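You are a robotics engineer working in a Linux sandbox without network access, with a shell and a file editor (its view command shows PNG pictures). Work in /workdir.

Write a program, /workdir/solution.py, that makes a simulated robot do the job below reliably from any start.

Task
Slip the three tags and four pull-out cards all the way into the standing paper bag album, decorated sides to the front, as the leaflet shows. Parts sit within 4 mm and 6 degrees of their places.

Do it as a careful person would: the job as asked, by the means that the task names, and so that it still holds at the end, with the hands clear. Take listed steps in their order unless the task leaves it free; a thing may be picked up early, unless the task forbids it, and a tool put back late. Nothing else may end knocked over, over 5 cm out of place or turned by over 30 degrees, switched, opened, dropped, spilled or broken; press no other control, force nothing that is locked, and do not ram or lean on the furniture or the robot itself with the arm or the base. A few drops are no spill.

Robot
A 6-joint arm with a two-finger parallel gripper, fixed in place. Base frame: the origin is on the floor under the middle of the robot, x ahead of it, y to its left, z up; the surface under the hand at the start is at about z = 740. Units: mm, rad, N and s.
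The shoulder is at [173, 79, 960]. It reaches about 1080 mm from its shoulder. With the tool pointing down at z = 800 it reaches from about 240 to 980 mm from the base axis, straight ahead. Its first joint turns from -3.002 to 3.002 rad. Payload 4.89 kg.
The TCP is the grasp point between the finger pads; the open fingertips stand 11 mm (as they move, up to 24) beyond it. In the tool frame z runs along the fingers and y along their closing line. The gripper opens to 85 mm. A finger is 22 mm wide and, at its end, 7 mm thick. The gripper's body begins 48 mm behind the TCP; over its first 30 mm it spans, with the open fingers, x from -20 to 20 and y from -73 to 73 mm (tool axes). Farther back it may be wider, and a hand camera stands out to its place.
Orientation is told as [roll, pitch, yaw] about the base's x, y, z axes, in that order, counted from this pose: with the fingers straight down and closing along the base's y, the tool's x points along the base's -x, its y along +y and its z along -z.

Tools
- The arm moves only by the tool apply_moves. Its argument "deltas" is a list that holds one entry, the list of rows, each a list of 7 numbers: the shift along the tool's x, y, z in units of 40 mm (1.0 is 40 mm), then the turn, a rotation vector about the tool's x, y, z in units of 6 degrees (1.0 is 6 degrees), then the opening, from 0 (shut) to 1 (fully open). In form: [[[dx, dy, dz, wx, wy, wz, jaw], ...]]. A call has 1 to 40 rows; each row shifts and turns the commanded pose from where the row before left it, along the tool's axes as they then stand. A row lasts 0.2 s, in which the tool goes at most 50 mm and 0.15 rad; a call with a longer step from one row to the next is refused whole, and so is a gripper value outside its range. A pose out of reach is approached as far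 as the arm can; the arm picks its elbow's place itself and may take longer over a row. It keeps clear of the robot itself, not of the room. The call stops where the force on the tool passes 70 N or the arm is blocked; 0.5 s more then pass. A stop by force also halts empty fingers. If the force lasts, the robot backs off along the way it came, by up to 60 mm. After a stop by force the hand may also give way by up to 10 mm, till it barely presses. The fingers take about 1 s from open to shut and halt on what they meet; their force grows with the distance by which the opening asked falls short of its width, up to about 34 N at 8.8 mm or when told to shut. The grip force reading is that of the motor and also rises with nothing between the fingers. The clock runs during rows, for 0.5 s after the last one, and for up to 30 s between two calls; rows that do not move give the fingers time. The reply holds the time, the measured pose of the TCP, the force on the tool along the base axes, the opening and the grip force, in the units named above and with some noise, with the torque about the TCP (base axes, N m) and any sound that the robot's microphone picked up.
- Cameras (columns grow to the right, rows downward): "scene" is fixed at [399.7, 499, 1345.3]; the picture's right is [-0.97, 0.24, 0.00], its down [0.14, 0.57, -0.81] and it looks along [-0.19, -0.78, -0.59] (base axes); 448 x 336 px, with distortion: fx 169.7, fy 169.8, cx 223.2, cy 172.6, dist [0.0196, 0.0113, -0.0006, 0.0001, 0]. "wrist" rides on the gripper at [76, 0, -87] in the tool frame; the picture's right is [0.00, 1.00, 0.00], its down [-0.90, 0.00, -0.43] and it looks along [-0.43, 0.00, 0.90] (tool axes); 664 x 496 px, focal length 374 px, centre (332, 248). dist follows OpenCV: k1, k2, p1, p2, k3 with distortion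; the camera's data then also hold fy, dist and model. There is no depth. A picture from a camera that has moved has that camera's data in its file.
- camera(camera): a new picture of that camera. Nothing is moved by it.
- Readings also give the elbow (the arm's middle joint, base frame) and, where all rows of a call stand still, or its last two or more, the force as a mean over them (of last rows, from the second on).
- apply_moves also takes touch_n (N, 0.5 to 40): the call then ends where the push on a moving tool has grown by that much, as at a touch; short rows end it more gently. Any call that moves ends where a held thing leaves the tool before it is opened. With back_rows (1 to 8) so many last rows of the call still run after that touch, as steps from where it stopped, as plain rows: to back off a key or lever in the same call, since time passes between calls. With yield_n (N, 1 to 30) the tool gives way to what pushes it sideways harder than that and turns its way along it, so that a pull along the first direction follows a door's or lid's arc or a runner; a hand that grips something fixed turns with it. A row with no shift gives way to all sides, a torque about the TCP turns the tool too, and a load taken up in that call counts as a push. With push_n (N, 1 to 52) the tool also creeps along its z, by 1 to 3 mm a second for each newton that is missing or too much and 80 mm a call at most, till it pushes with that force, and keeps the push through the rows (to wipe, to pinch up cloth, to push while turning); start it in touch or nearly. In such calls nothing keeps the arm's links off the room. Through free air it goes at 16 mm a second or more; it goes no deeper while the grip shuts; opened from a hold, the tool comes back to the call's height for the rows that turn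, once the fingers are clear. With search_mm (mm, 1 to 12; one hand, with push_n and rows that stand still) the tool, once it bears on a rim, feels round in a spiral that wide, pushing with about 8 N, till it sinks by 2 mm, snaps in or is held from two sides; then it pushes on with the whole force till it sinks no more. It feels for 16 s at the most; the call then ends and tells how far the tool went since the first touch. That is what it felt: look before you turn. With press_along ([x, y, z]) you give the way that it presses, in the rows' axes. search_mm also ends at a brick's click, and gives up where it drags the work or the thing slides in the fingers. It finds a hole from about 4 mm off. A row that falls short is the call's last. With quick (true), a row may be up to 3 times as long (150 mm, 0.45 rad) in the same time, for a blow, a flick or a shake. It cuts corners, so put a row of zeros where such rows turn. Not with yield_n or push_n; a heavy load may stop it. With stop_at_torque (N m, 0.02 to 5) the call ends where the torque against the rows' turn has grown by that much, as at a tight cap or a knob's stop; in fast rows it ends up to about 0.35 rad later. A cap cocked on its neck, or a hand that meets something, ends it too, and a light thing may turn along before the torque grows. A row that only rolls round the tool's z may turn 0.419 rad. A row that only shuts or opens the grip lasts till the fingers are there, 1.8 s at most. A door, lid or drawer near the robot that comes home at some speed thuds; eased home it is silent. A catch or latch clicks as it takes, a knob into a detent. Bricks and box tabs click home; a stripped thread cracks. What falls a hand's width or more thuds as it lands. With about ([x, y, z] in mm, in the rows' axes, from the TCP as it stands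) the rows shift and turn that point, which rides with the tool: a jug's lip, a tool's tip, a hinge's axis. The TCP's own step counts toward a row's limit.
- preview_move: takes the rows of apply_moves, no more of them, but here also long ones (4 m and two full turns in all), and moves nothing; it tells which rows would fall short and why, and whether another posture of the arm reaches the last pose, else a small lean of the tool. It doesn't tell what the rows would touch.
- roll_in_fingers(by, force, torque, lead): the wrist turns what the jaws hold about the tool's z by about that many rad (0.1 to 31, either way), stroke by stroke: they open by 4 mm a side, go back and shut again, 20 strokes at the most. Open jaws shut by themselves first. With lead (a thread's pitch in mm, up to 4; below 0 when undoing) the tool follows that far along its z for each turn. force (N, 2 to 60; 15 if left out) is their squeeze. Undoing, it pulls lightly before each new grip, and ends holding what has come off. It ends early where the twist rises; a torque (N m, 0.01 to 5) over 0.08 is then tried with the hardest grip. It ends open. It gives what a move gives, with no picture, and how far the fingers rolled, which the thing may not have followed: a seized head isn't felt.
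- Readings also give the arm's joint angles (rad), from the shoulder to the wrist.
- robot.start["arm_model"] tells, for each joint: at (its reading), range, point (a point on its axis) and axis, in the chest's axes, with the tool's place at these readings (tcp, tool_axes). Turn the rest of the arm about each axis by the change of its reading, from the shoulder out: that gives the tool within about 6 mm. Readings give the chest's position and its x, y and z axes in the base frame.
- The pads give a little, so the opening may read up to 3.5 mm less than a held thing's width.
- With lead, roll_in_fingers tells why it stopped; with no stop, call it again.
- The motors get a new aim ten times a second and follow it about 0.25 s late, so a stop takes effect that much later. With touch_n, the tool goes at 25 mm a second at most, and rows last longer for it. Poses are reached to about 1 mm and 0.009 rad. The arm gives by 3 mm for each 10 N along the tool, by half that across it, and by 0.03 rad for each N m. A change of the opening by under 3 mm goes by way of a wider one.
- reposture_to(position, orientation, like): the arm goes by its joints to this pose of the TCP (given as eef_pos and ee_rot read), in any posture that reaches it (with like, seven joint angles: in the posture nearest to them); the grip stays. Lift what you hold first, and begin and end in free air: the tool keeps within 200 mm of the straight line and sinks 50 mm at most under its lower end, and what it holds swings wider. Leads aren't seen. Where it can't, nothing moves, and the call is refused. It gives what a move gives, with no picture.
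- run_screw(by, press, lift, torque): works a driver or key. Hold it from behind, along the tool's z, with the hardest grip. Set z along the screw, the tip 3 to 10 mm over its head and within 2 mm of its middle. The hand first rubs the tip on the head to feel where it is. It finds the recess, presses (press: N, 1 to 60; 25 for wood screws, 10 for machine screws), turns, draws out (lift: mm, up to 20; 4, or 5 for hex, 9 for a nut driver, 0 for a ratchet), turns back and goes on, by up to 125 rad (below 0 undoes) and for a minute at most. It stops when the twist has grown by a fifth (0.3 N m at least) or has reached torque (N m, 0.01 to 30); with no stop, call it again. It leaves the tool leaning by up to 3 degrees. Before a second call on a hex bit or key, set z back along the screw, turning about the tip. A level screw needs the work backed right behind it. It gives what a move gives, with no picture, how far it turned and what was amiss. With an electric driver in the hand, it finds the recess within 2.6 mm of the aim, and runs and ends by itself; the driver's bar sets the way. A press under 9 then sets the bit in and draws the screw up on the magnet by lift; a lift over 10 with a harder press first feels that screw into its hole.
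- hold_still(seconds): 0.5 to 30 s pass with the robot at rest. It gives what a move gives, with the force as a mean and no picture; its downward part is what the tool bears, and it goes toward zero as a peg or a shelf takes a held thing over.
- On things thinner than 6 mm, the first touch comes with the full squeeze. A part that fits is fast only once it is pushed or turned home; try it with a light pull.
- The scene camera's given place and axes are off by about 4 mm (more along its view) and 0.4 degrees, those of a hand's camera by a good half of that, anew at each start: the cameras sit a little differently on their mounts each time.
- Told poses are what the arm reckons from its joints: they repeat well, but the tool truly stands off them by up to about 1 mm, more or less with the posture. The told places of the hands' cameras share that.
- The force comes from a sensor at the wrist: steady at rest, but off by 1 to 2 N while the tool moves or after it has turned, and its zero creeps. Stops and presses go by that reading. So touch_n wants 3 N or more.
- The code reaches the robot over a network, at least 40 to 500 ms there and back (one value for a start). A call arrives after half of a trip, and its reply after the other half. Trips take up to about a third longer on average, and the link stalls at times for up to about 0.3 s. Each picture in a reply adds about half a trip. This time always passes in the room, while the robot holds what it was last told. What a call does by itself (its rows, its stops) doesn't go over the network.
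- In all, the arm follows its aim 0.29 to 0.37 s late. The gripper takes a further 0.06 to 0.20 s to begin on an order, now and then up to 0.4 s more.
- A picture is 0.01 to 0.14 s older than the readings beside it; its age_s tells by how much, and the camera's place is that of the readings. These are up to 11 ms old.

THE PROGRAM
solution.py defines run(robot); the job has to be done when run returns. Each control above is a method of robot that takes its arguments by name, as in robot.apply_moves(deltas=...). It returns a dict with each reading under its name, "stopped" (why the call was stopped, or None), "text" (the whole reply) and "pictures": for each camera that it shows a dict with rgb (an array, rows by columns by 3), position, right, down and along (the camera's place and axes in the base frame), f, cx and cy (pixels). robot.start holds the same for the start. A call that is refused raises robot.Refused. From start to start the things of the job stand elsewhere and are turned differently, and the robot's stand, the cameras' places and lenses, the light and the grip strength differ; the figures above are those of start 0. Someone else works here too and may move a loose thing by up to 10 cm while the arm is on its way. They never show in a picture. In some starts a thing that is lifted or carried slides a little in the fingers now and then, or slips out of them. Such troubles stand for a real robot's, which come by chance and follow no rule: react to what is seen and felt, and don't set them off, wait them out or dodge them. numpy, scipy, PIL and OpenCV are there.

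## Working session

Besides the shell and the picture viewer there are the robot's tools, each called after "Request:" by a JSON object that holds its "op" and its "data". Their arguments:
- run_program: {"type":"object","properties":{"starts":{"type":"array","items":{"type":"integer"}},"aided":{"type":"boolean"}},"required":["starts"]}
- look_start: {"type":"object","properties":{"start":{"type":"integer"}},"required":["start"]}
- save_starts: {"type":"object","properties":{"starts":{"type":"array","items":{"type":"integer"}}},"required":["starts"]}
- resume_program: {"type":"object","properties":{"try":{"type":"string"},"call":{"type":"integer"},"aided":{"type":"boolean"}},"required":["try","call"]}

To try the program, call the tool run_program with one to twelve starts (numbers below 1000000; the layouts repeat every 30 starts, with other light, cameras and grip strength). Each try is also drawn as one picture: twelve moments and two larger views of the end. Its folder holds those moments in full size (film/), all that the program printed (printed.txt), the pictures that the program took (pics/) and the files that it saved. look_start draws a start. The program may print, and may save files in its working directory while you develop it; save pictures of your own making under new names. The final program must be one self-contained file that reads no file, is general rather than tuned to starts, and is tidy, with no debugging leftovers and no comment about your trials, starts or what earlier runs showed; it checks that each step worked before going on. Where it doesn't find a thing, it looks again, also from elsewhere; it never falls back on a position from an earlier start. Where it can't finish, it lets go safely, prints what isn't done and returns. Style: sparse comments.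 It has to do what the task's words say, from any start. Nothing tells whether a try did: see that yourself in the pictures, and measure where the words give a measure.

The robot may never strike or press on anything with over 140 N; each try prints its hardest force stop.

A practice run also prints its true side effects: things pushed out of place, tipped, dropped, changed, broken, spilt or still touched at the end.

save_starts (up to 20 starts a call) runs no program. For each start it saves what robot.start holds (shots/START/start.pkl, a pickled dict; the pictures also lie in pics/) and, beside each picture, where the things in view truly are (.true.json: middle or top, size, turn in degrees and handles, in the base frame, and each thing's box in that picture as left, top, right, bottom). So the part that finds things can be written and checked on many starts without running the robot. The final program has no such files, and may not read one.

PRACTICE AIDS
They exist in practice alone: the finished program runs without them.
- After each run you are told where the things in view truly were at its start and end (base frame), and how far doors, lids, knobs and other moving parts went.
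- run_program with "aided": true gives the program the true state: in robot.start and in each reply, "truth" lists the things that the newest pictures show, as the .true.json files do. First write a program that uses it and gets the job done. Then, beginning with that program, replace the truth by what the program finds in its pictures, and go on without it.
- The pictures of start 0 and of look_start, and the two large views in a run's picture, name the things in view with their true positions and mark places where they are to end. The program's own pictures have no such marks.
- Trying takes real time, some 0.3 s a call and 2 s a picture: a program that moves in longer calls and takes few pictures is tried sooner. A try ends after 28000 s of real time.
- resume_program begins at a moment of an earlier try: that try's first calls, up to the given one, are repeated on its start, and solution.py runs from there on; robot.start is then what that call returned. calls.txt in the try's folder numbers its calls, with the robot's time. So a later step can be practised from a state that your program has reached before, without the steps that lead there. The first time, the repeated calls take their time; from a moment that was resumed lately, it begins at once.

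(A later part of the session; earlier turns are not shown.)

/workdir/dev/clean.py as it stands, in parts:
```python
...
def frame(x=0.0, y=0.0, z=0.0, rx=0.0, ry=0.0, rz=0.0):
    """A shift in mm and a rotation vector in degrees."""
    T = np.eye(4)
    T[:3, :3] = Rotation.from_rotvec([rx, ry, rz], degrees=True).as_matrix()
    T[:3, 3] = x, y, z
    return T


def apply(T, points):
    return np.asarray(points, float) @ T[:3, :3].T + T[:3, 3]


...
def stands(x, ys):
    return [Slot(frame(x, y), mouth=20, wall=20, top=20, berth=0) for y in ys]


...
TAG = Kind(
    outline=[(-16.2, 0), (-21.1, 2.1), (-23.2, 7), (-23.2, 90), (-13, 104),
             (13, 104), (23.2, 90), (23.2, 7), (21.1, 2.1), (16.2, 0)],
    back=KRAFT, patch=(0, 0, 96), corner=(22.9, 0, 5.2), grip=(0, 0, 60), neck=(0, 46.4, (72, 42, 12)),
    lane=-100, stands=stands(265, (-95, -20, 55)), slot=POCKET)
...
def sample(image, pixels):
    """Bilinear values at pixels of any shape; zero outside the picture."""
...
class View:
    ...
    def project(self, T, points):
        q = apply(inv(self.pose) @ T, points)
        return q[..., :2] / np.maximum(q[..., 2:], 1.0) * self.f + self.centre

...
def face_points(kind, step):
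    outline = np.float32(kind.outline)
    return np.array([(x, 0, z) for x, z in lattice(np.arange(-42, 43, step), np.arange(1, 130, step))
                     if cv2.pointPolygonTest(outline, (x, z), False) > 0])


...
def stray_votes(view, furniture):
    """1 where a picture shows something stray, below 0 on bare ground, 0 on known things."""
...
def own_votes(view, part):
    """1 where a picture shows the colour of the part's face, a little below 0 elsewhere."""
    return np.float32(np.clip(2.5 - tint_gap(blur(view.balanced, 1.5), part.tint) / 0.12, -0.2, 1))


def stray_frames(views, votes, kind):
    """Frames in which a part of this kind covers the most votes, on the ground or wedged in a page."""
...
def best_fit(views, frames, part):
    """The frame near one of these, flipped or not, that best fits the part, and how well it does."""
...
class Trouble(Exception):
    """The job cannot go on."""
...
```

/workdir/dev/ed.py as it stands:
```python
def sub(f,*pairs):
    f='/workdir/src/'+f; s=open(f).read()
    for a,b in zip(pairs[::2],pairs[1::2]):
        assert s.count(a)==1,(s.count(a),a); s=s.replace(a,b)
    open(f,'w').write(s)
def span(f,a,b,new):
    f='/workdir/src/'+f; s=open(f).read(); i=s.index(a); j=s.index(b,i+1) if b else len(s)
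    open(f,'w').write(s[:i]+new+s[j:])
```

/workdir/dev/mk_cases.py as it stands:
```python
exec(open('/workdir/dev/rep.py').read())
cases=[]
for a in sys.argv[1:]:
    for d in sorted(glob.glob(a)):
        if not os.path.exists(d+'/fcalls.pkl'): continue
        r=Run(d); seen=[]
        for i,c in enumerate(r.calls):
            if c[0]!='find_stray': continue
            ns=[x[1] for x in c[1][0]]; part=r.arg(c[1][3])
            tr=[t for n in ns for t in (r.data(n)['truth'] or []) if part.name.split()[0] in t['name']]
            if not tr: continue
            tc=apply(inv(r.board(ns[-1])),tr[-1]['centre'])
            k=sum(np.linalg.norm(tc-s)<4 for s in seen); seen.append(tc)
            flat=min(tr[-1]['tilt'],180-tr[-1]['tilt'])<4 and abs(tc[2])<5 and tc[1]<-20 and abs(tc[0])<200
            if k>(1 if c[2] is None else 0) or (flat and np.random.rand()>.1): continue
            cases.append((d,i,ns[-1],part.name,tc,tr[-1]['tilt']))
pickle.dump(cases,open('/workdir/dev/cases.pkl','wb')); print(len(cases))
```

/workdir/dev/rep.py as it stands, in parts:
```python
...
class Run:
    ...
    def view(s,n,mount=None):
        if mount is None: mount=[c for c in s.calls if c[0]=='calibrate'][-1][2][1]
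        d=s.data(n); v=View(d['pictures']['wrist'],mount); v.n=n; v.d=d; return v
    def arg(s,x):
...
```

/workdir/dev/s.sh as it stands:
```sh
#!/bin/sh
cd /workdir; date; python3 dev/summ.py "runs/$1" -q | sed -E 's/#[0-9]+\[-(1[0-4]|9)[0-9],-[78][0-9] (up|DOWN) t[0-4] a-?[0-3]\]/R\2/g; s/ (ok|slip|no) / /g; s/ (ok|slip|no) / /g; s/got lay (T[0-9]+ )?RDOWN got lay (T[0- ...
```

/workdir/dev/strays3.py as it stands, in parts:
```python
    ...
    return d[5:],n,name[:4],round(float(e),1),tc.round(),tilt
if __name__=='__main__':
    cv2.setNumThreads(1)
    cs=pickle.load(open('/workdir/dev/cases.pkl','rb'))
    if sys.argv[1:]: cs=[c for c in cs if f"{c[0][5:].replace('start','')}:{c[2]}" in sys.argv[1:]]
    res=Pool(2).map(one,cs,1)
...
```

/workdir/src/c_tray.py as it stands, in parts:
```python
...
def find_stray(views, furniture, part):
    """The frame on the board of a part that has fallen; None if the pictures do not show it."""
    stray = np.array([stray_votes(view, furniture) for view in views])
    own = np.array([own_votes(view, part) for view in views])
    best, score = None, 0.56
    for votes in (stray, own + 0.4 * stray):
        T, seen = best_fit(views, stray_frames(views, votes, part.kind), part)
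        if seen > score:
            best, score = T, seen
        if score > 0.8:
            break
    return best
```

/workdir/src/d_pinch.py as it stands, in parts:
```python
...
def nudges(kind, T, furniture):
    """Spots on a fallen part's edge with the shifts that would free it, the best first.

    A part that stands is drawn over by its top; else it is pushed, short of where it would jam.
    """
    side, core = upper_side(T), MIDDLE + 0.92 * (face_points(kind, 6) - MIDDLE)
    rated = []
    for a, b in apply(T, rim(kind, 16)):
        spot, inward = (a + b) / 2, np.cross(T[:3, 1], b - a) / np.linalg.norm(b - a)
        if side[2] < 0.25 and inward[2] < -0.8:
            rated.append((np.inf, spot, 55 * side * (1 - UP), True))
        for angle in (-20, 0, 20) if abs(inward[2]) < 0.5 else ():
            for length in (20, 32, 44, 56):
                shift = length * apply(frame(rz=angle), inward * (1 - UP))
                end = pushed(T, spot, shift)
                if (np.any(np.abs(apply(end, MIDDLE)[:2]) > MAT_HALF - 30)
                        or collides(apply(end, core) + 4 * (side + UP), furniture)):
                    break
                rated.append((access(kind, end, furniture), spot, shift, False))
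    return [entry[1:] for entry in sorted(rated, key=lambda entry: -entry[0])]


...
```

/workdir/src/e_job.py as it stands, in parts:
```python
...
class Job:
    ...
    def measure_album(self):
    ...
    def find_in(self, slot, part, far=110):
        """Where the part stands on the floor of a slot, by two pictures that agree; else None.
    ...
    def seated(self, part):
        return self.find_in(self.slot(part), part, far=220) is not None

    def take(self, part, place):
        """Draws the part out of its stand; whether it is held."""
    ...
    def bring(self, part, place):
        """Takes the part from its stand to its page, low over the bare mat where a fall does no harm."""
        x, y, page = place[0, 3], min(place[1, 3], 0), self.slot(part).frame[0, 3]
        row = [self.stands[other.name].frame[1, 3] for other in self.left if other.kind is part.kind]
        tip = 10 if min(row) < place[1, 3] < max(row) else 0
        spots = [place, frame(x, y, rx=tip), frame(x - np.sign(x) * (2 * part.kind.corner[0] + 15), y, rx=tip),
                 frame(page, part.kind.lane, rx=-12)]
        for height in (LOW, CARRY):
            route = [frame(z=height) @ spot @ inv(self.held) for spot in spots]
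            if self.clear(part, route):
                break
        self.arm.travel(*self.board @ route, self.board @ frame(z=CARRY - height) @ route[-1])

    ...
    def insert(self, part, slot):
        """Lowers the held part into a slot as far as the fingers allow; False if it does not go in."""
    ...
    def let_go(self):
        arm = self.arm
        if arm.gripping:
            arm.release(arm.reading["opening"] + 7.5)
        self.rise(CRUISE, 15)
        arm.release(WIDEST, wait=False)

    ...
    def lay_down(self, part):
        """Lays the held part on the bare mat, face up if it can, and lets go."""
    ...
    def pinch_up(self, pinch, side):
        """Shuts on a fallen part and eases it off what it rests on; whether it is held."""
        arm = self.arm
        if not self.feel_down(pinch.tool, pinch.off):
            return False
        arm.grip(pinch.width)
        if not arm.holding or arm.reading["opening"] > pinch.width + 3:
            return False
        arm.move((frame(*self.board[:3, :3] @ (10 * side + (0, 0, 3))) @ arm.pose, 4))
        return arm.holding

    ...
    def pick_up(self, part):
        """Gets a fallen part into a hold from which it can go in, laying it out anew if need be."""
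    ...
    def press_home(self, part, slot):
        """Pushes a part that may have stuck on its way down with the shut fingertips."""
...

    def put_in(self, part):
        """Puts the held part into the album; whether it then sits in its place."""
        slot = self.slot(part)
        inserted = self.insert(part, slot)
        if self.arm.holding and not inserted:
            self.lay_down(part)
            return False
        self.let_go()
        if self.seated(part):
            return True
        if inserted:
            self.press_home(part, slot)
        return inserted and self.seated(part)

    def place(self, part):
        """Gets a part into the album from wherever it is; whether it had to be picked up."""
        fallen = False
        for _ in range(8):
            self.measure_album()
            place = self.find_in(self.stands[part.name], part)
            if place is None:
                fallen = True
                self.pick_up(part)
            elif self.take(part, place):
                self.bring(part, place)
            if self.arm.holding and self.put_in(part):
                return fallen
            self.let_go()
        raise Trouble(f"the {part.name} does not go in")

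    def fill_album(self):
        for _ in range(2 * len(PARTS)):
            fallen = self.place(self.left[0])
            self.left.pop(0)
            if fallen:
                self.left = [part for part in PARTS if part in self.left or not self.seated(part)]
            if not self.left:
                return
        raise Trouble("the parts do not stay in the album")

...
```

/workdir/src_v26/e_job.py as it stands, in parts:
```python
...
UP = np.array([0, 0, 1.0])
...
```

Request:
{"op": "run_program", "data": {"starts": [44,45,46,47,48,49], "aided": true}}

```text
start 44: the program ran to its end; ended at 1825 s after 705 calls; force stops 0; side effects: none; picture: runs/029_start44/film.png
truly, at the start (base frame, mm): floral pull-out middle [661.0, 205.0, 823.0], turned -90.0 degrees; fern pull-out middle [525.0, 205.0, 823.0], turned -90.0 degrees; dotted pull-out middle [729.0, 205.0, 823.0], turned -90.0 degrees; striped pull-out middle [593.0, 205.0, 823.0], turned -90.0 degrees; lace bookmark middle [533.0, -335.0, 810.0], turned -90.0 degrees; daisy bookmark middle [684.0, -335.0, 810.0], turned -90.0 degrees; button bookmark middle [609.0, -335.0, 810.0], turned -90.0 degrees
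truly, at the end (base frame, mm): floral pull-out middle [687.0, 86.0, 830.0], turned -71.0 degrees; fern pull-out middle [688.0, -12.0, 838.0], turned -107.0 degrees; dotted pull-out middle [681.0, -124.0, 841.0], turned -71.0 degrees; striped pull-out middle [593.0, 205.0, 823.0], turned -90.0 degrees; lace bookmark middle [675.0, 103.0, 844.0], turned -71.0 degrees; daisy bookmark middle [686.0, 10.0, 852.0], turned -107.0 degrees; button bookmark middle [677.0, -94.0, 860.0], turned -71.0 degrees; zigzag bag album middle [685.0, -63.0, 832.0], turned -89.0 degrees; pocket project board middle [630.0, -70.0, 759.0], turned -90.0 degrees
Stopped: the album does not stand in its feet. Not in the album: dotted card, striped card.

start 45: the program ran to its end; ended at 1555 s after 693 calls; force stops 0; side effects: none; picture: runs/029_start45/film.png
truly, at the start (base frame, mm): floral pull-out middle [711.0, 205.0, 823.0], turned -90.0 degrees; fern pull-out middle [575.0, 205.0, 823.0], turned -90.0 degrees; dotted pull-out middle [779.0, 205.0, 823.0], turned -90.0 degrees; striped pull-out middle [643.0, 205.0, 823.0], turned -90.0 degrees; lace bookmark middle [583.0, -335.0, 810.0], turned -90.0 degrees; daisy bookmark middle [734.0, -335.0, 810.0], turned -90.0 degrees; button bookmark middle [659.0, -335.0, 810.0], turned -90.0 degrees; zigzag bag album middle [733.0, -70.0, 816.0], turned -90.0 degrees; pocket project board middle [680.0, -70.0, 759.0], turned -90.0 degrees
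truly, at the end (base frame, mm): floral pull-out middle [735.0, 80.0, 827.0], turned -72.0 degrees; fern pull-out middle [736.0, -19.0, 827.0], turned -108.0 degrees; dotted pull-out middle [734.0, -120.0, 827.0], turned -72.0 degrees; striped pull-out middle [735.0, -219.0, 827.0], turned -108.0 degrees; lace bookmark middle [722.0, 96.0, 842.0], turned -72.0 degrees; daisy bookmark middle [733.0, -1.0, 842.0], turned -108.0 degrees; button bookmark middle [723.0, -103.0, 842.0], turned -73.0 degrees; zigzag bag album middle [733.0, -70.0, 816.0], turned -90.0 degrees; pocket project board middle [680.0, -70.0, 759.0], turned -90.0 degrees
All tags and cards are in the album.

start 46: the program ran to its end; ended at 273 s after 139 calls; force stops 0; side effects: none; picture: runs/029_start46/film.png
truly, at the start (base frame, mm): floral pull-out middle [661.0, 155.0, 823.0], turned -90.0 degrees; fern pull-out middle [525.0, 155.0, 823.0], turned -90.0 degrees; dotted pull-out middle [729.0, 155.0, 823.0], turned -90.0 degrees; striped pull-out middle [593.0, 155.0, 823.0], turned -90.0 degrees; lace bookmark middle [533.0, -385.0, 810.0], turned -90.0 degrees; daisy bookmark middle [684.0, -385.0, 810.0], turned -90.0 degrees; button bookmark middle [609.0, -385.0, 810.0], turned -90.0 degrees; zigzag bag album middle [683.0, -120.0, 816.0], turned -90.0 degrees; pocket project board middle [630.0, -120.0, 759.0], turned -90.0 degrees
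truly, at the end (base frame, mm): floral pull-out middle [661.0, 155.0, 823.0], turned -90.0 degrees; fern pull-out middle [525.0, 155.0, 823.0], turned -90.0 degrees; dotted pull-out middle [729.0, 155.0, 823.0], turned -90.0 degrees; striped pull-out middle [593.0, 155.0, 823.0], turned -90.0 degrees; lace bookmark middle [672.0, 47.0, 842.0], turned -73.0 degrees; daisy bookmark middle [684.0, -49.0, 842.0], turned -108.0 degrees; button bookmark middle [673.0, -154.0, 842.0], turned -72.0 degrees; zigzag bag album middle [683.0, -120.0, 816.0], turned -90.0 degrees; pocket project board middle [630.0, -120.0, 759.0], turned -90.0 degrees
Stopped: the button tag lies where the fingers cannot get at it. Not in the album: button tag, floral card, fern card, dotted card, striped card.

start 47: the program ran to its end; ended at 1324 s after 586 calls; force stops 0; side effects: none; picture: runs/029_start47/film.png
truly, at the start (base frame, mm): floral pull-out middle [661.0, 205.0, 823.0], turned -90.0 degrees; fern pull-out middle [525.0, 205.0, 823.0], turned -90.0 degrees; dotted pull-out middle [729.0, 205.0, 823.0], turned -90.0 degrees; striped pull-out middle [593.0, 205.0, 823.0], turned -90.0 degrees; lace bookmark middle [533.0, -335.0, 810.0], turned -90.0 degrees; daisy bookmark middle [684.0, -335.0, 810.0], turned -90.0 degrees; button bookmark middle [609.0, -335.0, 810.0], turned -90.0 degrees; zigzag bag album middle [683.0, -70.0, 816.0], turned -90.0 degrees; pocket project board middle [630.0, -70.0, 759.0], turned -90.0 degrees; album pocket leaflet middle [925.0, -69.0, 873.0], turned -90.0 degrees
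truly, at the end (base frame, mm): floral pull-out middle [684.0, 81.0, 827.0], turned -72.0 degrees; fern pull-out middle [684.0, -22.0, 827.0], turned -108.0 degrees; dotted pull-out middle [684.0, -119.0, 827.0], turned -72.0 degrees; striped pull-out middle [686.0, -218.0, 827.0], turned -108.0 degrees; lace bookmark middle [672.0, 94.0, 842.0], turned -72.0 degrees; daisy bookmark middle [683.0, 1.0, 842.0], turned -108.0 degrees; button bookmark middle [673.0, -103.0, 842.0], turned -72.0 degrees; zigzag bag album middle [682.0, -70.0, 816.0], turned -90.0 degrees; pocket project board middle [630.0, -70.0, 759.0], turned -90.0 degrees
All tags and cards are in the album.

start 48: the program ran to its end; ended at 719 s after 293 calls; force stops 0; side effects: none; picture: runs/029_start48/film.png
truly, at the start (base frame, mm): floral pull-out middle [661.0, 105.0, 823.0], turned -90.0 degrees; fern pull-out middle [525.0, 105.0, 823.0], turned -90.0 degrees; dotted pull-out middle [729.0, 105.0, 823.0], turned -90.0 degrees; striped pull-out middle [593.0, 105.0, 823.0], turned -90.0 degrees; lace bookmark middle [533.0, -435.0, 810.0], turned -90.0 degrees; daisy bookmark middle [684.0, -435.0, 810.0], turned -90.0 degrees; button bookmark middle [609.0, -435.0, 810.0], turned -90.0 degrees
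truly, at the end (base frame, mm): floral pull-out middle [661.0, 105.0, 823.0], turned -90.0 degrees; fern pull-out middle [525.0, 105.0, 823.0], turned -90.0 degrees; dotted pull-out middle [729.0, 105.0, 823.0], turned -90.0 degrees; striped pull-out middle [593.0, 105.0, 823.0], turned -90.0 degrees; lace bookmark middle [672.0, -6.0, 842.0], turned -72.0 degrees; daisy bookmark middle [686.0, -101.0, 842.0], turned -108.0 degrees; button bookmark middle [646.0, -136.0, 781.0], turned -163.0 degrees; zigzag bag album middle [683.0, -170.0, 816.0], turned -90.0 degrees; pocket project board middle [630.0, -170.0, 759.0], turned -90.0 degrees
Stopped: the button tag lies where the fingers cannot get at it. Not in the album: button tag, floral card, fern card, dotted card, striped card.

start 49: the program ran to its end; ended at 542 s after 188 calls; force stops 0; side effects: none; picture: runs/029_start49/film.png
truly, at the start (base frame, mm): floral pull-out middle [661.0, 205.0, 823.0], turned -90.0 degrees; fern pull-out middle [525.0, 205.0, 823.0], turned -90.0 degrees; dotted pull-out middle [729.0, 205.0, 823.0], turned -90.0 degrees; striped pull-out middle [593.0, 205.0, 823.0], turned -90.0 degrees; lace bookmark middle [533.0, -335.0, 810.0], turned -90.0 degrees; daisy bookmark middle [684.0, -335.0, 810.0], turned -90.0 degrees; button bookmark middle [609.0, -335.0, 810.0], turned -90.0 degrees; zigzag bag album middle [683.0, -70.0, 816.0], turned -90.0 degrees; pocket project board middle [630.0, -70.0, 759.0], turned -90.0 degrees; album pocket leaflet middle [919.0, -31.0, 873.0], turned -88.0 degrees
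truly, at the end (base frame, mm): floral pull-out middle [661.0, 205.0, 823.0], turned -90.0 degrees; fern pull-out middle [525.0, 205.0, 823.0], turned -90.0 degrees; dotted pull-out middle [729.0, 205.0, 823.0], turned -90.0 degrees; striped pull-out middle [593.0, 205.0, 823.0], turned -90.0 degrees; lace bookmark middle [673.0, 95.0, 842.0], turned -72.0 degrees; daisy bookmark middle [684.0, 1.0, 842.0], turned -108.0 degrees; button bookmark middle [609.0, -335.0, 810.0], turned -90.0 degrees; zigzag bag album middle [683.0, -70.0, 816.0], turned -90.0 degrees; pocket project board middle [630.0, -70.0, 759.0], turned -90.0 degrees
Stopped: the daisy tag is nowhere to be seen. Not in the album: daisy tag, button tag, floral card, fern card, dotted card, striped card.
```

```bash
cd /workdir && dev/s.sh '029_*'
```

```text
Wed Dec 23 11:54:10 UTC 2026
runs/029_start44 
  dais: DROP(-71,51,164) LOST#36 #42[-70,58 up t83 a71] got e1 
  butt: DROP(33,-100,147) #71[33,-147 DOWN t1 a-90] FLIPGOT e1 ok 
  flor: DROP(-273,12,60) #116[-273,-10 DOWN t68 a-88] FLIPGOT e0 ok 
  fern: DROP(-46,49,165) #163[-56,52 DOWN t89 a164] LAYGOT e1 ok 
  dott: DROP(58,56,163) LOST#205 LOST#211 #217[45,50 DOWN t90 a-159] got lay #224[-107,-72 up t1 a45] LAYGOT e-1 T223 e-4 T253 e-5 T221 e-8 T220 e-6 PRESS_HOMEDOTTED T171 alb(-4.5,0.5|0.50) REFIND alb(-3.8,0.6|0.45) REFIND alb(-1.5,-1.7|0.38) REFIND
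runs/029_start45 
  dais: SLIP141 #36[213,20 up t69 a90] got e-0 
  butt: DROP(163,-39,60) #65[164,1 up t39 a88] LAYGOT e1 ok 
  flor: DROP(-261,-0,60) #103[-274,-13 DOWN t67 a-91] FLIPGOT SLIP103 Rup got e1 ok 
  fern: DROP(-44,48,165) #169[3,-54 DOWN t0 a18] NUDGETRUE #176[10,-97 DOWN t1 a6] got lay SLIP126 Rup got e3 ok 
  dott: DROP(56,52,164) #218[130,95 up t62 a41] NUDGETRUE #225[138,98 up t64 a53] NUDGETRUE #232[180,103 up t8 a72] LAYGOT e-1 ok 
runs/029_start46 
  butt: DROP(34,43,163) LOST#47 LOST#53 #59[39,67 DOWN t79 a27] NUDGEFALSE
runs/029_start47 
  dais: DROP(-78,-28,178) #36[-13,5 up t10 a19] T31 NUDGETRUE #43[3,-40 up t1 a23] LAYGOT e-1 
  flor: DROP(-274,-0,60) #90[-272,-19 DOWN t74 a-84] FLIPGOT e1 ok 
  fern: DROP(-48,53,163) LOST#137 LOST#143 #149[-54,56 DOWN t90 a161] got lay #156[-115,-90 up t0 a38] LAYGOT e0 ok 
  dott: DROP(-25,-3,60) #198[-22,15 up t73 a87] got e0 ok 
runs/029_start48 
  dais: DROP(-70,55,163) #36[-64,23 DOWN t27 a-7] T93 NUDGETRUE #42[-64,23 DOWN t27 a-7] NUDGETRUE #49[-90,13 DOWN t2 a2] NUDGETRUE #56[-44,8 DOWN t2 a6] NUDGETRUE #63[-26,-13 DOWN t2 a56] got lay RDOWN got lay SLIP150 RDOWN LAYGOT e-0 
  butt: DROP(34,40,164) #113[-34,17 DOWN t88 a-162] NUDGEFALSE
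runs/029_start49 
  lace: DROP(261,-95,60) h(0,0.8,-44) 
  dais: DROP(-70,55,163) #36[45,49 DOWN t84 a-166] T140 MISS #43[52,53 DOWN t83 a-164] MISS #50[53,52 DOWN t84 a15] MISS #57[54,52 DOWN t84 a15] NUDGETRUE LOST#64 LOST#70 LOST#76
```

```bash
cd /workdir && python3 dev/mk_cases.py 'runs/02[1-9]_*' && cat > dev/strays4.py <<'EOF'
exec(open('/workdir/dev/rep.py').read())
from multiprocessing import Pool
def one(a):
    d,i,n,name,tc,tilt=a; r=Run(d); views,B,fb,part=[r.arg(x) for x in r.calls[i][1]]
    stray = np.array([stray_votes(view, fb) for view in views]); own = np.array([own_votes(view, part) for view in views])
    out=[]
    for votes in (stray, own + 0.4 * stray):
        T, seen = best_fit(views, stray_frames(views, votes, part.kind), part)
        e=np.linalg.norm(apply(T,(0,0,52 if part.kind is TAG else 65))-tc)
        f=face_points(part.kind,4)
        sup=max(sample(s,v.project(T,f)).mean() for v,s in zip(views,stray))
        out.append(f"e{e:.0f} s{seen:.2f} v{sup:.2f} {'F' if apply(inv(T),(0,-100,380))[1]<0 else 'B'}")
        if seen>.8: break
    return d[5:],n,name[:4],tc.round(),tilt,*out
if __name__=='__main__':
    cv2.setNumThreads(1)
    cs=[c for c in pickle.load(open('/workdir/dev/cases.pkl','rb')) if 65<c[5]<115]
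    if sys.argv[1:]: cs=[c for c in cs if f"{c[0][5:].replace('start','')}:{c[2]}" in sys.argv[1:]]
    for x in Pool(2).imap(one,cs,1): print(*x,flush=True)
EOF
timeout 560 python3 dev/strays4.py
```

```text
114
022_start18 37 stri [154.  68.  64.] 99 e4 s0.56 v0.10 F e21 s0.44 v0.00 F
024_start32 86 flor [-194.   28.   64.] 86 e2 s0.86 v0.28 F
024_start32 111 fern [-47.  26.  60.] 68 e1 s0.83 v0.75 F
024_start32 136 dott [54. 33. 61.] 70 e1 s0.77 v0.72 F e1 s0.78 v0.72 F
024_start33 86 flor [-96.  36.  43.] 83 e3 s0.88 v0.69 F
024_start34 100 lace [-168.   48.   84.] 90 e206 s0.23 v0.70 F e301 s0.31 v0.00 F
024_start34 106 lace [-168.   48.   84.] 90 e245 s-0.00 v0.38 F e165 s0.18 v0.00 F
024_start35 86 flor [-162.   21.   64.] 90 e2 s0.77 v0.86 F e2 s0.77 v0.86 F
024_start35 118 fern [-65.  58. 142.] 92 e1 s0.59 v0.15 F e1 s0.60 v0.15 F
024_start35 125 fern [-65.  58. 141.] 92 e1 s0.58 v0.15 F e1 s0.57 v0.15 F
024_start39 58 flor [-125.   35.   42.] 87 e3 s0.85 v0.65 F
024_start41 58 flor [-149.   43.   65.] 83 e48 s0.39 v0.00 F e1 s0.84 v0.11 F
025_start31 58 flor [-260.    9.   64.] 90 e1 s0.85 v0.67 F
025_start31 71 flor [-256.  -19.   60.] 111 e2 s0.75 v0.44 B e139 s0.42 v0.00 F
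025_start31 118 fern [-54.  26.  64.] 90 e2 s0.80 v0.86 F
025_start31 160 dott [-266.  -15.   60.] 111 e2 s0.81 v0.62 B
025_start35 47 butt [37. 29. 50.] 73 e0 s0.84 v0.48 F
025_start39 150 flor [-273.  -18.   60.] 110 e2 s0.86 v0.57 B
025_start39 156 flor [-273.  -18.   60.] 110 e2 s0.80 v0.44 B e173 s0.46 v0.00 F
025_start41 58 flor [-256.    6.   65.] 89 e2 s0.90 v0.60 F
025_start41 71 flor [-250.  -22.   63.] 112 e1 s0.77 v0.40 B e200 s0.41 v0.00 F
025_start41 77 flor [-250.  -22.   63.] 112 e2 s0.85 v0.48 B
026_start35 47 butt [38. 28. 50.] 71 e1 s0.83 v0.54 F
026_start35 131 fern [-51.  34.  62.] 73 e1 s0.85 v0.59 F
026_start42 118 dott [-14.  19.  61.] 73 e1 s0.79 v0.74 F e1 s0.79 v0.74 F
028_start31 58 flor [-260.   16.   64.] 89 e1 s0.78 v0.71 F e1 s0.78 v0.71 F
028_start34 194 fern [-20.  27.  62.] 75 e2 s0.75 v0.58 F e2 s0.75 v0.58 F
028_start34 229 dott [-87.  24.  59.] 67 e2 s0.81 v0.81 F
028_start36 148 dott [-75.  24.  60.] 68 e1 s0.81 v0.81 F
028_start37 36 dais [223. -12.  50.] 105 e2 s0.87 v0.71 B
028_start37 138 flor [-164.   48.  142.] 92 e2 s0.59 v0.39 F e1 s0.39 v0.29 F
028_start37 144 flor [-164.   48.  141.] 92 e3 s0.59 v0.23 F e2 s0.59 v0.22 F
028_start39 65 flor [-191.   21.   62.] 76 e1 s0.80 v0.71 F e1 s0.80 v0.71 F
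029_start44 36 dais [-70.  57. 127.] 83 e329 s0.12 v0.00 B e114 s0.54 v0.00 B
029_start44 116 flor [-271.  -15.   60.] 112 e1 s0.82 v0.49 B
029_start44 163 fern [-59.  52. 138.] 90 e0 s0.69 v0.15 F e2 s0.64 v0.14 F
029_start44 205 dott [ 35.  49. 142.] 91 e1 s0.44 v0.17 F e8 s0.27 v0.17 F
029_start44 211 dott [ 35.  48. 141.] 91 e23 s0.34 v0.42 F e20 s0.39 v0.06 B
029_start45 36 dais [213.  19.  49.] 69 e1 s0.88 v0.88 F
029_start45 103 flor [-274.  -17.   60.] 111 e3 s0.87 v0.40 B
029_start46 47 butt [34. 42. 83.] 90 e407 s0.19 v0.00 B e11 s0.43 v0.00 B
029_start46 53 butt [34. 42. 83.] 90 e393 s-0.20 v0.19 B e15 s0.46 v0.00 F
029_start47 90 flor [-272.  -24.   62.] 106 e1 s0.81 v0.28 F
029_start47 137 fern [-65.  58. 141.] 90 e1 s0.54 v0.15 F e1 s0.53 v0.15 F
029_start47 143 fern [-65.  59. 140.] 90 e3 s0.55 v0.08 F e3 s0.55 v0.08 F
029_start47 198 dott [-23.  19.  61.] 73 e2 s0.81 v0.73 F
029_start48 113 butt [-35.  15.  22.] 90 e2 s0.82 v0.44 F
029_start49 36 dais [-71.  55.  84.] 90 e228 s0.45 v0.00 B e117 s0.60 v0.00 B
```

```bash
cd /workdir && grep -E ' #21[789] ' runs/029_start44/log.txt | grep -v 'look off' | cut -c1-200; python3 - <<'EOF'
import pickle
for n in (162,163,164,166,170,200,205,211,217,218,221,224):
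    d=pickle.load(open(f'/workdir/runs/029_start44/v{n:03d}.pkl','rb'))
    print(n,[(t['name'][:5],t['centre'],t['tilt']) for t in d['truth'] if t['name'][:4] in('zigz','dott')])
EOF
```

```text
1411.5 #217 track_board [ 0.03  0.31  0.3  -0.02 -0.01  0.01]
1411.5 #217 find_stray ('dotted card', array([ 45.09,  50.33, 128.94]), 'DOWN', 'tilt', 90, 'top', -159)
1434.6 #217 move 16 {} [679.9, -112.8, 1135.4] F [-0.1, 0.6, 0.3] T [-0.1, -0.02, -0.03] open 12.5 [] 
1434.6 #217 >> pinch_up
1442.3 #217 move 33 {'touch_n': 5} [680.7, -112.3, 979.1] F [0.2, -0.5, 1.1] T [0.07, 0.0, 0.01] open 12.5 [] 
1447.1 #218 move 16 {'touch_n': 3} [679.5, -112.5, 962.4] F [-0.2, 0.2, -0.1] T [0.0, -0.03, 0.0] open 12.5 [] 
1448.7 #218 move 2 {} [679.7, -112.4, 962.6] F [0.4, 0.5, 0.3] T [0.03, -0.1, -0.16] open 2.0 [] 
1450.5 #218 move 4 {} [688.0, -109.6, 964.7] F [-2.1, -1.2, -1.5] T [-0.15, 0.08, -0.26] open 2.0 [] 
1450.5 #218 << pinch_up True
1450.5 #218 >> lay_down dotted card
1458.0 #218 move 32 {} [549.6, -8.2, 854.3] F [2.4, 1.8, -5.6] T [0.58, 0.16, 0.37] open 1.7 [] 
1461.0 #218 move 10 {'touch_n': 3} [550.2, -9.1, 829.7] F [-0.2, -0.1, -0.1] T [0.01, -0.02, 0.0] open 1.7 [] 
1462.5 #218 move 2 {} [550.2, -9.1, 829.8] F [-0.3, -0.3, -0.2] T [0.05, -0.02, -0.02] open 9.9 [] 
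1465.7 #218 move 11 {} [549.6, -7.0, 977.3] F [-0.2, -0.2, -1.1] T [0.14, 0.0, -0.03] open 9.9 [] 
1465.7 #218 << lay_down None
1468.5 #218 move 9 {} [591.5, -289.0, 1058.8] F [-1.5, -1.9, 0.2] T [0.27, -0.22, -0.06] open 84.8 [] 
1468.5 #219 track_board [ 0.09  0.16  0.49 -0.02 -0.   -0.03]
1473.4 #219 move 15 {} [726.1, -219.8, 1017.2] F [1.6, -1.1, -4.5] T [0.18, 0.21, 0.06] open 84.8 [] 
162 [('dotte', [729.0, 205.0, 823.0], 90), ('zigza', [683.0, -70.0, 816.0], 0)]
163 [('dotte', [729.0, 205.0, 823.0], 90), ('zigza', [683.0, -70.0, 816.0], 0)]
164 [('dotte', [729.0, 205.0, 823.0], 90), ('zigza', [683.0, -70.0, 816.0], 0)]
166 [('dotte', [729.0, 205.0, 823.0], 90), ('zigza', [683.0, -70.0, 816.0], 0)]
170 [('dotte', [729.0, 205.0, 823.0], 90), ('zigza', [683.0, -70.0, 816.0], 0)]
200 [('dotte', [679.0, -105.0, 900.0], 91), ('zigza', [683.0, -70.0, 816.0], 0)]
205 [('dotte', [679.0, -105.0, 900.0], 91), ('zigza', [683.0, -70.0, 816.0], 0)]
211 [('dotte', [679.0, -105.0, 900.0], 91), ('zigza', [683.0, -70.0, 816.0], 0)]
217 [('dotte', [679.0, -105.0, 900.0], 91), ('zigza', [683.0, -70.0, 816.0], 0)]
218 [('dotte', [679.0, -105.0, 900.0], 91), ('zigza', [683.0, -70.0, 816.0], 0)]
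221 [('dotte', [567.0, 28.0, 759.0], 0), ('zigza', [685.0, -63.0, 832.0], 5)]
224 [('dotte', [567.0, 28.0, 759.0], 0), ('zigza', [685.0, -63.0, 832.0], 5)]
```

```bash
cd /workdir && cat > /tmp/e.py <<'EOF'
exec(open('/workdir/dev/ed.py').read())
sub('c_tray.py','''    best, score = None, 0.56
''','''    best, score, face = None, 0.5, face_points(part.kind, 4)
''','''        if seen > score:
''','''        support = max(sample(vote, view.project(T, face)).mean() for view, vote in zip(views, stray))
        if seen > score and support > 0.05:
''')
sub('d_pinch.py','''            rated.append((np.inf, spot, 55 * side * (1 - UP), True))
''','''            rated += [(np.inf, spot, 55 * way_out * (1 - UP), True) for way_out in (side, -side)
                      if way_out[2] > -0.08]
''')
sub('e_job.py','(10 * side + (0, 0, 3))','(10 * side[2] * side + 3 * UP)')
span('e_job.py','    def put_in(','    def fill_album','''    def put_in(self, part):
        """Puts the part into the album if it is still held; whether it then sits in its place."""
        slot = self.slot(part)
        inserted = self.arm.holding and self.insert(part, slot)
        if self.arm.holding and not inserted:
            self.lay_down(part)
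            return False
        self.let_go()
        if self.seated(part):
            return True
        if inserted:
            self.press_home(part, slot)
        return inserted and self.seated(part)

    def place(self, part):
        """Gets a part into the album from wherever it is; whether it had to be picked up."""
        fallen = False
        for _ in range(8):
            self.measure_album()
            place = self.find_in(self.stands[part.name], part)
            if place is None:
                fallen = True
                self.pick_up(part)
            elif self.take(part, place):
                self.bring(part, place)
            if self.put_in(part):
                return fallen
        raise Trouble(f"the {part.name} does not go in")

''')
sub('e_job.py','''        spots = [place, frame(x, y, rx=tip), frame(x - np.sign(x) * (2 * part.kind.corner[0] + 15), y, rx=tip),
                 frame(page, part.kind.lane, rx=-12)]
''','''        beside = x - np.sign(x) * (2 * part.kind.corner[0] + 15)
        spots = [place, frame(x, y, rx=tip), frame(beside, y, rx=tip), frame(page, part.kind.lane, rx=-12)]
''')
EOF
python3 /tmp/e.py; dev/build.sh; cp -r src src_v30
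```

```text
1339 dev/clean.py
```

Request:
{"op": "run_program", "data": {"starts": [50,51,52,53,54,55,56,57,58,59,18,45], "aided": true}}

```text
start 50: the program ran to its end; ended at 983 s after 467 calls; force stops 0; side effects: none; picture: runs/030_start50/film.png
truly, at the start (base frame, mm): floral pull-out middle [661.0, 205.0, 823.0], turned -90.0 degrees; fern pull-out middle [525.0, 205.0, 823.0], turned -90.0 degrees; dotted pull-out middle [729.0, 205.0, 823.0], turned -90.0 degrees; striped pull-out middle [593.0, 205.0, 823.0], turned -90.0 degrees; lace bookmark middle [533.0, -335.0, 810.0], turned -90.0 degrees; daisy bookmark middle [683.0, -335.0, 810.0], turned -90.0 degrees; button bookmark middle [609.0, -335.0, 810.0], turned -90.0 degrees
truly, at the end (base frame, mm): floral pull-out middle [685.0, 81.0, 827.0], turned -72.0 degrees; fern pull-out middle [684.0, -19.0, 827.0], turned -108.0 degrees; dotted pull-out middle [684.0, -119.0, 827.0], turned -72.0 degrees; striped pull-out middle [685.0, -219.0, 827.0], turned -108.0 degrees; lace bookmark middle [671.0, 95.0, 842.0], turned -72.0 degrees; daisy bookmark middle [684.0, 1.0, 842.0], turned -108.0 degrees; button bookmark middle [673.0, -103.0, 842.0], turned -72.0 degrees; zigzag bag album middle [683.0, -70.0, 816.0], turned -90.0 degrees; pocket project board middle [630.0, -70.0, 759.0], turned -90.0 degrees
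All tags and cards are in the album.

start 51: the program ran to its end; ended at 409 s after 220 calls; force stops 0; side effects: none; picture: runs/030_start51/film.png
truly, at the start (base frame, mm): floral pull-out middle [711.0, 155.0, 823.0], turned -90.0 degrees; fern pull-out middle [575.0, 155.0, 823.0], turned -90.0 degrees; dotted pull-out middle [779.0, 155.0, 823.0], turned -90.0 degrees; striped pull-out middle [643.0, 155.0, 823.0], turned -90.0 degrees; lace bookmark middle [583.0, -385.0, 810.0], turned -90.0 degrees; daisy bookmark middle [733.0, -385.0, 810.0], turned -90.0 degrees; button bookmark middle [659.0, -385.0, 810.0], turned -90.0 degrees; zigzag bag album middle [733.0, -120.0, 816.0], turned -90.0 degrees; pocket project board middle [680.0, -120.0, 759.0], turned -90.0 degrees
truly, at the end (base frame, mm): floral pull-out middle [736.0, 28.0, 827.0], turned -72.0 degrees; fern pull-out middle [735.0, -72.0, 827.0], turned -108.0 degrees; dotted pull-out middle [735.0, -169.0, 827.0], turned -72.0 degrees; striped pull-out middle [735.0, -271.0, 827.0], turned -108.0 degrees; lace bookmark middle [723.0, 44.0, 842.0], turned -72.0 degrees; daisy bookmark middle [735.0, -50.0, 842.0], turned -108.0 degrees; button bookmark middle [723.0, -153.0, 842.0], turned -73.0 degrees; zigzag bag album middle [733.0, -120.0, 816.0], turned -90.0 degrees; pocket project board middle [680.0, -120.0, 759.0], turned -90.0 degrees
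All tags and cards are in the album.

start 52: the program ran to its end; ended at 1583 s after 613 calls; force stops 0; side effects: none; picture: runs/030_start52/film.png
truly, at the start (base frame, mm): floral pull-out middle [761.0, 155.0, 823.0], turned -90.0 degrees; fern pull-out middle [625.0, 155.0, 823.0], turned -90.0 degrees; dotted pull-out middle [829.0, 155.0, 823.0], turned -90.0 degrees; striped pull-out middle [693.0, 155.0, 823.0], turned -90.0 degrees; lace bookmark middle [633.0, -385.0, 810.0], turned -90.0 degrees; daisy bookmark middle [783.0, -385.0, 810.0], turned -90.0 degrees; button bookmark middle [709.0, -385.0, 810.0], turned -90.0 degrees
truly, at the end (base frame, mm): floral pull-out middle [785.0, 28.0, 827.0], turned -72.0 degrees; fern pull-out middle [786.0, -69.0, 827.0], turned -108.0 degrees; dotted pull-out middle [786.0, -171.0, 827.0], turned -72.0 degrees; striped pull-out middle [784.0, -271.0, 827.0], turned -108.0 degrees; lace bookmark middle [772.0, 45.0, 842.0], turned -72.0 degrees; daisy bookmark middle [784.0, -49.0, 842.0], turned -108.0 degrees; button bookmark middle [773.0, -153.0, 842.0], turned -73.0 degrees; zigzag bag album middle [783.0, -120.0, 816.0], turned -90.0 degrees; pocket project board middle [730.0, -120.0, 759.0], turned -90.0 degrees
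All tags and cards are in the album.

start 53: the program ran to its end; ended at 444 s after 219 calls; force stops 0; side effects: none; picture: runs/030_start53/film.png
truly, at the start (base frame, mm): floral pull-out middle [661.0, 205.0, 823.0], turned -90.0 degrees; fern pull-out middle [525.0, 205.0, 823.0], turned -90.0 degrees; dotted pull-out middle [729.0, 205.0, 823.0], turned -90.0 degrees; striped pull-out middle [593.0, 205.0, 823.0], turned -90.0 degrees; lace bookmark middle [533.0, -335.0, 810.0], turned -90.0 degrees; daisy bookmark middle [683.0, -335.0, 810.0], turned -90.0 degrees; button bookmark middle [609.0, -335.0, 810.0], turned -90.0 degrees; zigzag bag album middle [683.0, -70.0, 816.0], turned -90.0 degrees; pocket project board middle [630.0, -70.0, 759.0], turned -90.0 degrees; cloth middle [624.0, 433.0, 746.0], its own corners [[486.0, 535.0, 743.0], [485.0, 328.0, 745.0], [775.0, 353.0, 741.0], [762.0, 491.0, 741.0]], 59% lying open
truly, at the end (base frame, mm): floral pull-out middle [686.0, 78.0, 827.0], turned -73.0 degrees; fern pull-out middle [685.0, -19.0, 827.0], turned -108.0 degrees; dotted pull-out middle [685.0, -120.0, 827.0], turned -72.0 degrees; striped pull-out middle [685.0, -221.0, 827.0], turned -109.0 degrees; lace bookmark middle [672.0, 95.0, 842.0], turned -72.0 degrees; daisy bookmark middle [685.0, 1.0, 842.0], turned -108.0 degrees; button bookmark middle [672.0, -103.0, 842.0], turned -72.0 degrees; zigzag bag album middle [683.0, -70.0, 816.0], turned -90.0 degrees; pocket project board middle [630.0, -70.0, 759.0], turned -90.0 degrees
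All tags and cards are in the album.

start 54: the program ran to its end; ended at 386 s after 219 calls; force stops 0; side effects: none; picture: runs/030_start54/film.png
truly, at the start (base frame, mm): floral pull-out middle [711.0, 205.0, 823.0], turned -90.0 degrees; fern pull-out middle [575.0, 205.0, 823.0], turned -90.0 degrees; dotted pull-out middle [779.0, 205.0, 823.0], turned -90.0 degrees; striped pull-out middle [643.0, 205.0, 823.0], turned -90.0 degrees; lace bookmark middle [583.0, -335.0, 810.0], turned -90.0 degrees; daisy bookmark middle [734.0, -335.0, 810.0], turned -90.0 degrees; button bookmark middle [659.0, -335.0, 810.0], turned -90.0 degrees
truly, at the end (base frame, mm): floral pull-out middle [733.0, 81.0, 827.0], turned -72.0 degrees; fern pull-out middle [735.0, -20.0, 827.0], turned -108.0 degrees; dotted pull-out middle [735.0, -119.0, 827.0], turned -71.0 degrees; striped pull-out middle [736.0, -219.0, 827.0], turned -108.0 degrees; lace bookmark middle [721.0, 96.0, 842.0], turned -72.0 degrees; daisy bookmark middle [735.0, 2.0, 842.0], turned -107.0 degrees; button bookmark middle [722.0, -104.0, 842.0], turned -72.0 degrees; zigzag bag album middle [733.0, -69.0, 816.0], turned -90.0 degrees; pocket project board middle [680.0, -70.0, 759.0], turned -90.0 degrees
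All tags and cards are in the album.

start 55: the program ran to its end; ended at 410 s after 219 calls; force stops 0; side effects: none; picture: runs/030_start55/film.png
truly, at the start (base frame, mm): floral pull-out middle [661.0, 205.0, 823.0], turned -90.0 degrees; fern pull-out middle [525.0, 205.0, 823.0], turned -90.0 degrees; dotted pull-out middle [729.0, 205.0, 823.0], turned -90.0 degrees; striped pull-out middle [593.0, 205.0, 823.0], turned -90.0 degrees; lace bookmark middle [533.0, -335.0, 810.0], turned -90.0 degrees; daisy bookmark middle [684.0, -335.0, 810.0], turned -90.0 degrees; button bookmark middle [609.0, -335.0, 810.0], turned -90.0 degrees; zigzag bag album middle [683.0, -70.0, 816.0], turned -90.0 degrees; pocket project board middle [630.0, -70.0, 759.0], turned -90.0 degrees
truly, at the end (base frame, mm): floral pull-out middle [685.0, 78.0, 827.0], turned -72.0 degrees; fern pull-out middle [684.0, -19.0, 827.0], turned -108.0 degrees; dotted pull-out middle [685.0, -120.0, 827.0], turned -72.0 degrees; striped pull-out middle [684.0, -220.0, 827.0], turned -108.0 degrees; lace bookmark middle [672.0, 94.0, 842.0], turned -72.0 degrees; daisy bookmark middle [684.0, 0.0, 842.0], turned -108.0 degrees; button bookmark middle [673.0, -103.0, 842.0], turned -72.0 degrees; zigzag bag album middle [683.0, -70.0, 816.0], turned -90.0 degrees; pocket project board middle [630.0, -70.0, 759.0], turned -90.0 degrees
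All tags and cards are in the album.

start 56: the program ran to its end; ended at 400 s after 219 calls; force stops 0; side effects: none; picture: runs/030_start56/film.png
truly, at the start (base frame, mm): floral pull-out middle [761.0, 305.0, 823.0], turned -90.0 degrees; fern pull-out middle [625.0, 305.0, 823.0], turned -90.0 degrees; dotted pull-out middle [829.0, 305.0, 823.0], turned -90.0 degrees; striped pull-out middle [693.0, 305.0, 823.0], turned -90.0 degrees; lace bookmark middle [633.0, -235.0, 810.0], turned -90.0 degrees; daisy bookmark middle [784.0, -235.0, 810.0], turned -90.0 degrees; button bookmark middle [709.0, -235.0, 810.0], turned -90.0 degrees; zigzag bag album middle [783.0, 30.0, 816.0], turned -90.0 degrees; pocket project board middle [730.0, 30.0, 759.0], turned -90.0 degrees
truly, at the end (base frame, mm): floral pull-out middle [785.0, 179.0, 827.0], turned -72.0 degrees; fern pull-out middle [786.0, 81.0, 827.0], turned -108.0 degrees; dotted pull-out middle [785.0, -17.0, 827.0], turned -72.0 degrees; striped pull-out middle [785.0, -119.0, 827.0], turned -108.0 degrees; lace bookmark middle [772.0, 195.0, 842.0], turned -72.0 degrees; daisy bookmark middle [784.0, 101.0, 842.0], turned -108.0 degrees; button bookmark middle [773.0, -2.0, 842.0], turned -72.0 degrees; zigzag bag album middle [783.0, 31.0, 816.0], turned -90.0 degrees; pocket project board middle [730.0, 30.0, 759.0], turned -90.0 degrees
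All tags and cards are in the album.

start 57: the program ran to its end; ended at 722 s after 397 calls; force stops 0; side effects: none; picture: runs/030_start57/film.png
truly, at the start (base frame, mm): floral pull-out middle [661.0, 305.0, 823.0], turned -90.0 degrees; fern pull-out middle [525.0, 305.0, 823.0], turned -90.0 degrees; dotted pull-out middle [729.0, 305.0, 823.0], turned -90.0 degrees; striped pull-out middle [593.0, 305.0, 823.0], turned -90.0 degrees; lace bookmark middle [533.0, -235.0, 810.0], turned -90.0 degrees; daisy bookmark middle [684.0, -235.0, 810.0], turned -90.0 degrees; button bookmark middle [609.0, -235.0, 810.0], turned -90.0 degrees; zigzag bag album middle [683.0, 30.0, 816.0], turned -90.0 degrees; pocket project board middle [630.0, 30.0, 759.0], turned -90.0 degrees; album pocket leaflet middle [916.0, 67.0, 873.0], turned -88.0 degrees
truly, at the end (base frame, mm): floral pull-out middle [685.0, 179.0, 827.0], turned -72.0 degrees; fern pull-out middle [684.0, 80.0, 827.0], turned -108.0 degrees; dotted pull-out middle [684.0, -19.0, 827.0], turned -72.0 degrees; striped pull-out middle [685.0, -117.0, 827.0], turned -109.0 degrees; lace bookmark middle [671.0, 197.0, 842.0], turned -72.0 degrees; daisy bookmark middle [684.0, 102.0, 842.0], turned -108.0 degrees; button bookmark middle [672.0, -1.0, 842.0], turned -72.0 degrees; zigzag bag album middle [683.0, 31.0, 816.0], turned -90.0 degrees; pocket project board middle [630.0, 30.0, 759.0], turned -90.0 degrees
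All tags and cards are in the album.

start 58: the program ran to its end; ended at 481 s after 279 calls; force stops 0; side effects: none; picture: runs/030_start58/film.png
truly, at the start (base frame, mm): floral pull-out middle [661.0, 155.0, 823.0], turned -90.0 degrees; fern pull-out middle [525.0, 155.0, 823.0], turned -90.0 degrees; dotted pull-out middle [729.0, 155.0, 823.0], turned -90.0 degrees; striped pull-out middle [593.0, 155.0, 823.0], turned -90.0 degrees; lace bookmark middle [533.0, -385.0, 810.0], turned -90.0 degrees; daisy bookmark middle [684.0, -385.0, 810.0], turned -90.0 degrees; button bookmark middle [609.0, -385.0, 810.0], turned -90.0 degrees
truly, at the end (base frame, mm): floral pull-out middle [684.0, 30.0, 827.0], turned -72.0 degrees; fern pull-out middle [684.0, -71.0, 827.0], turned -108.0 degrees; dotted pull-out middle [686.0, -171.0, 827.0], turned -72.0 degrees; striped pull-out middle [686.0, -270.0, 827.0], turned -108.0 degrees; lace bookmark middle [673.0, 45.0, 842.0], turned -72.0 degrees; daisy bookmark middle [685.0, -49.0, 842.0], turned -107.0 degrees; button bookmark middle [674.0, -153.0, 842.0], turned -72.0 degrees; zigzag bag album middle [683.0, -120.0, 816.0], turned -90.0 degrees; pocket project board middle [630.0, -120.0, 759.0], turned -90.0 degrees
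All tags and cards are in the album.

start 59: the program ran to its end; ended at 462 s after 226 calls; force stops 0; side effects: none; picture: runs/030_start59/film.png
truly, at the start (base frame, mm): floral pull-out middle [661.0, 205.0, 823.0], turned -90.0 degrees; fern pull-out middle [525.0, 205.0, 823.0], turned -90.0 degrees; dotted pull-out middle [729.0, 205.0, 823.0], turned -90.0 degrees; striped pull-out middle [593.0, 205.0, 823.0], turned -90.0 degrees; lace bookmark middle [533.0, -335.0, 810.0], turned -90.0 degrees; daisy bookmark middle [684.0, -335.0, 810.0], turned -90.0 degrees; button bookmark middle [609.0, -335.0, 810.0], turned -90.0 degrees; zigzag bag album middle [683.0, -70.0, 816.0], turned -90.0 degrees; pocket project board middle [630.0, -70.0, 759.0], turned -90.0 degrees; album pocket leaflet middle [910.0, -23.0, 873.0], turned -90.0 degrees
truly, at the end (base frame, mm): floral pull-out middle [685.0, 79.0, 827.0], turned -72.0 degrees; fern pull-out middle [685.0, -18.0, 827.0], turned -108.0 degrees; dotted pull-out middle [686.0, -119.0, 827.0], turned -72.0 degrees; striped pull-out middle [686.0, -218.0, 827.0], turned -108.0 degrees; lace bookmark middle [672.0, 96.0, 842.0], turned -72.0 degrees; daisy bookmark middle [685.0, 2.0, 842.0], turned -108.0 degrees; button bookmark middle [673.0, -103.0, 842.0], turned -71.0 degrees; zigzag bag album middle [683.0, -69.0, 816.0], turned -90.0 degrees; pocket project board middle [630.0, -70.0, 759.0], turned -90.0 degrees
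All tags and cards are in the album.

start 18: the program ran to its end; ended at 392 s after 221 calls; force stops 0; side effects: none; picture: runs/030_start18/film.png
truly, at the start (base frame, mm): floral pull-out middle [661.0, 105.0, 823.0], turned -90.0 degrees; fern pull-out middle [525.0, 105.0, 823.0], turned -90.0 degrees; dotted pull-out middle [729.0, 105.0, 823.0], turned -90.0 degrees; striped pull-out middle [593.0, 105.0, 823.0], turned -90.0 degrees; lace bookmark middle [533.0, -435.0, 810.0], turned -90.0 degrees; daisy bookmark middle [683.0, -435.0, 810.0], turned -90.0 degrees; button bookmark middle [609.0, -435.0, 810.0], turned -90.0 degrees; cloth middle [624.0, 333.0, 746.0], its own corners [[486.0, 435.0, 743.0], [485.0, 228.0, 745.0], [775.0, 253.0, 741.0], [762.0, 391.0, 741.0]], 59% lying open
truly, at the end (base frame, mm): floral pull-out middle [685.0, -21.0, 827.0], turned -72.0 degrees; fern pull-out middle [686.0, -119.0, 827.0], turned -108.0 degrees; dotted pull-out middle [685.0, -219.0, 827.0], turned -73.0 degrees; striped pull-out middle [684.0, -320.0, 827.0], turned -108.0 degrees; lace bookmark middle [672.0, -5.0, 842.0], turned -71.0 degrees; daisy bookmark middle [685.0, -100.0, 842.0], turned -108.0 degrees; button bookmark middle [672.0, -202.0, 842.0], turned -72.0 degrees; zigzag bag album middle [683.0, -169.0, 816.0], turned -90.0 degrees; pocket project board middle [630.0, -170.0, 759.0], turned -90.0 degrees
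All tags and cards are in the album.

start 45: the program ran to its end; ended at 633 s after 310 calls; force stops 0; side effects: none; picture: runs/030_start45/film.png
truly, at the start (base frame, mm): floral pull-out middle [711.0, 205.0, 823.0], turned -90.0 degrees; fern pull-out middle [575.0, 205.0, 823.0], turned -90.0 degrees; dotted pull-out middle [779.0, 205.0, 823.0], turned -90.0 degrees; striped pull-out middle [643.0, 205.0, 823.0], turned -90.0 degrees; lace bookmark middle [583.0, -335.0, 810.0], turned -90.0 degrees; daisy bookmark middle [734.0, -335.0, 810.0], turned -90.0 degrees; button bookmark middle [659.0, -335.0, 810.0], turned -90.0 degrees; zigzag bag album middle [733.0, -70.0, 816.0], turned -90.0 degrees; pocket project board middle [680.0, -70.0, 759.0], turned -90.0 degrees
truly, at the end (base frame, mm): floral pull-out middle [736.0, 78.0, 827.0], turned -72.0 degrees; fern pull-out middle [736.0, -19.0, 827.0], turned -109.0 degrees; dotted pull-out middle [735.0, -119.0, 827.0], turned -72.0 degrees; striped pull-out middle [736.0, -219.0, 827.0], turned -108.0 degrees; lace bookmark middle [722.0, 95.0, 842.0], turned -72.0 degrees; daisy bookmark middle [735.0, 0.0, 842.0], turned -108.0 degrees; button bookmark middle [724.0, -104.0, 842.0], turned -71.0 degrees; zigzag bag album middle [733.0, -70.0, 816.0], turned -90.0 degrees; pocket project board middle [680.0, -70.0, 759.0], turned -90.0 degrees
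All tags and cards are in the album.
```

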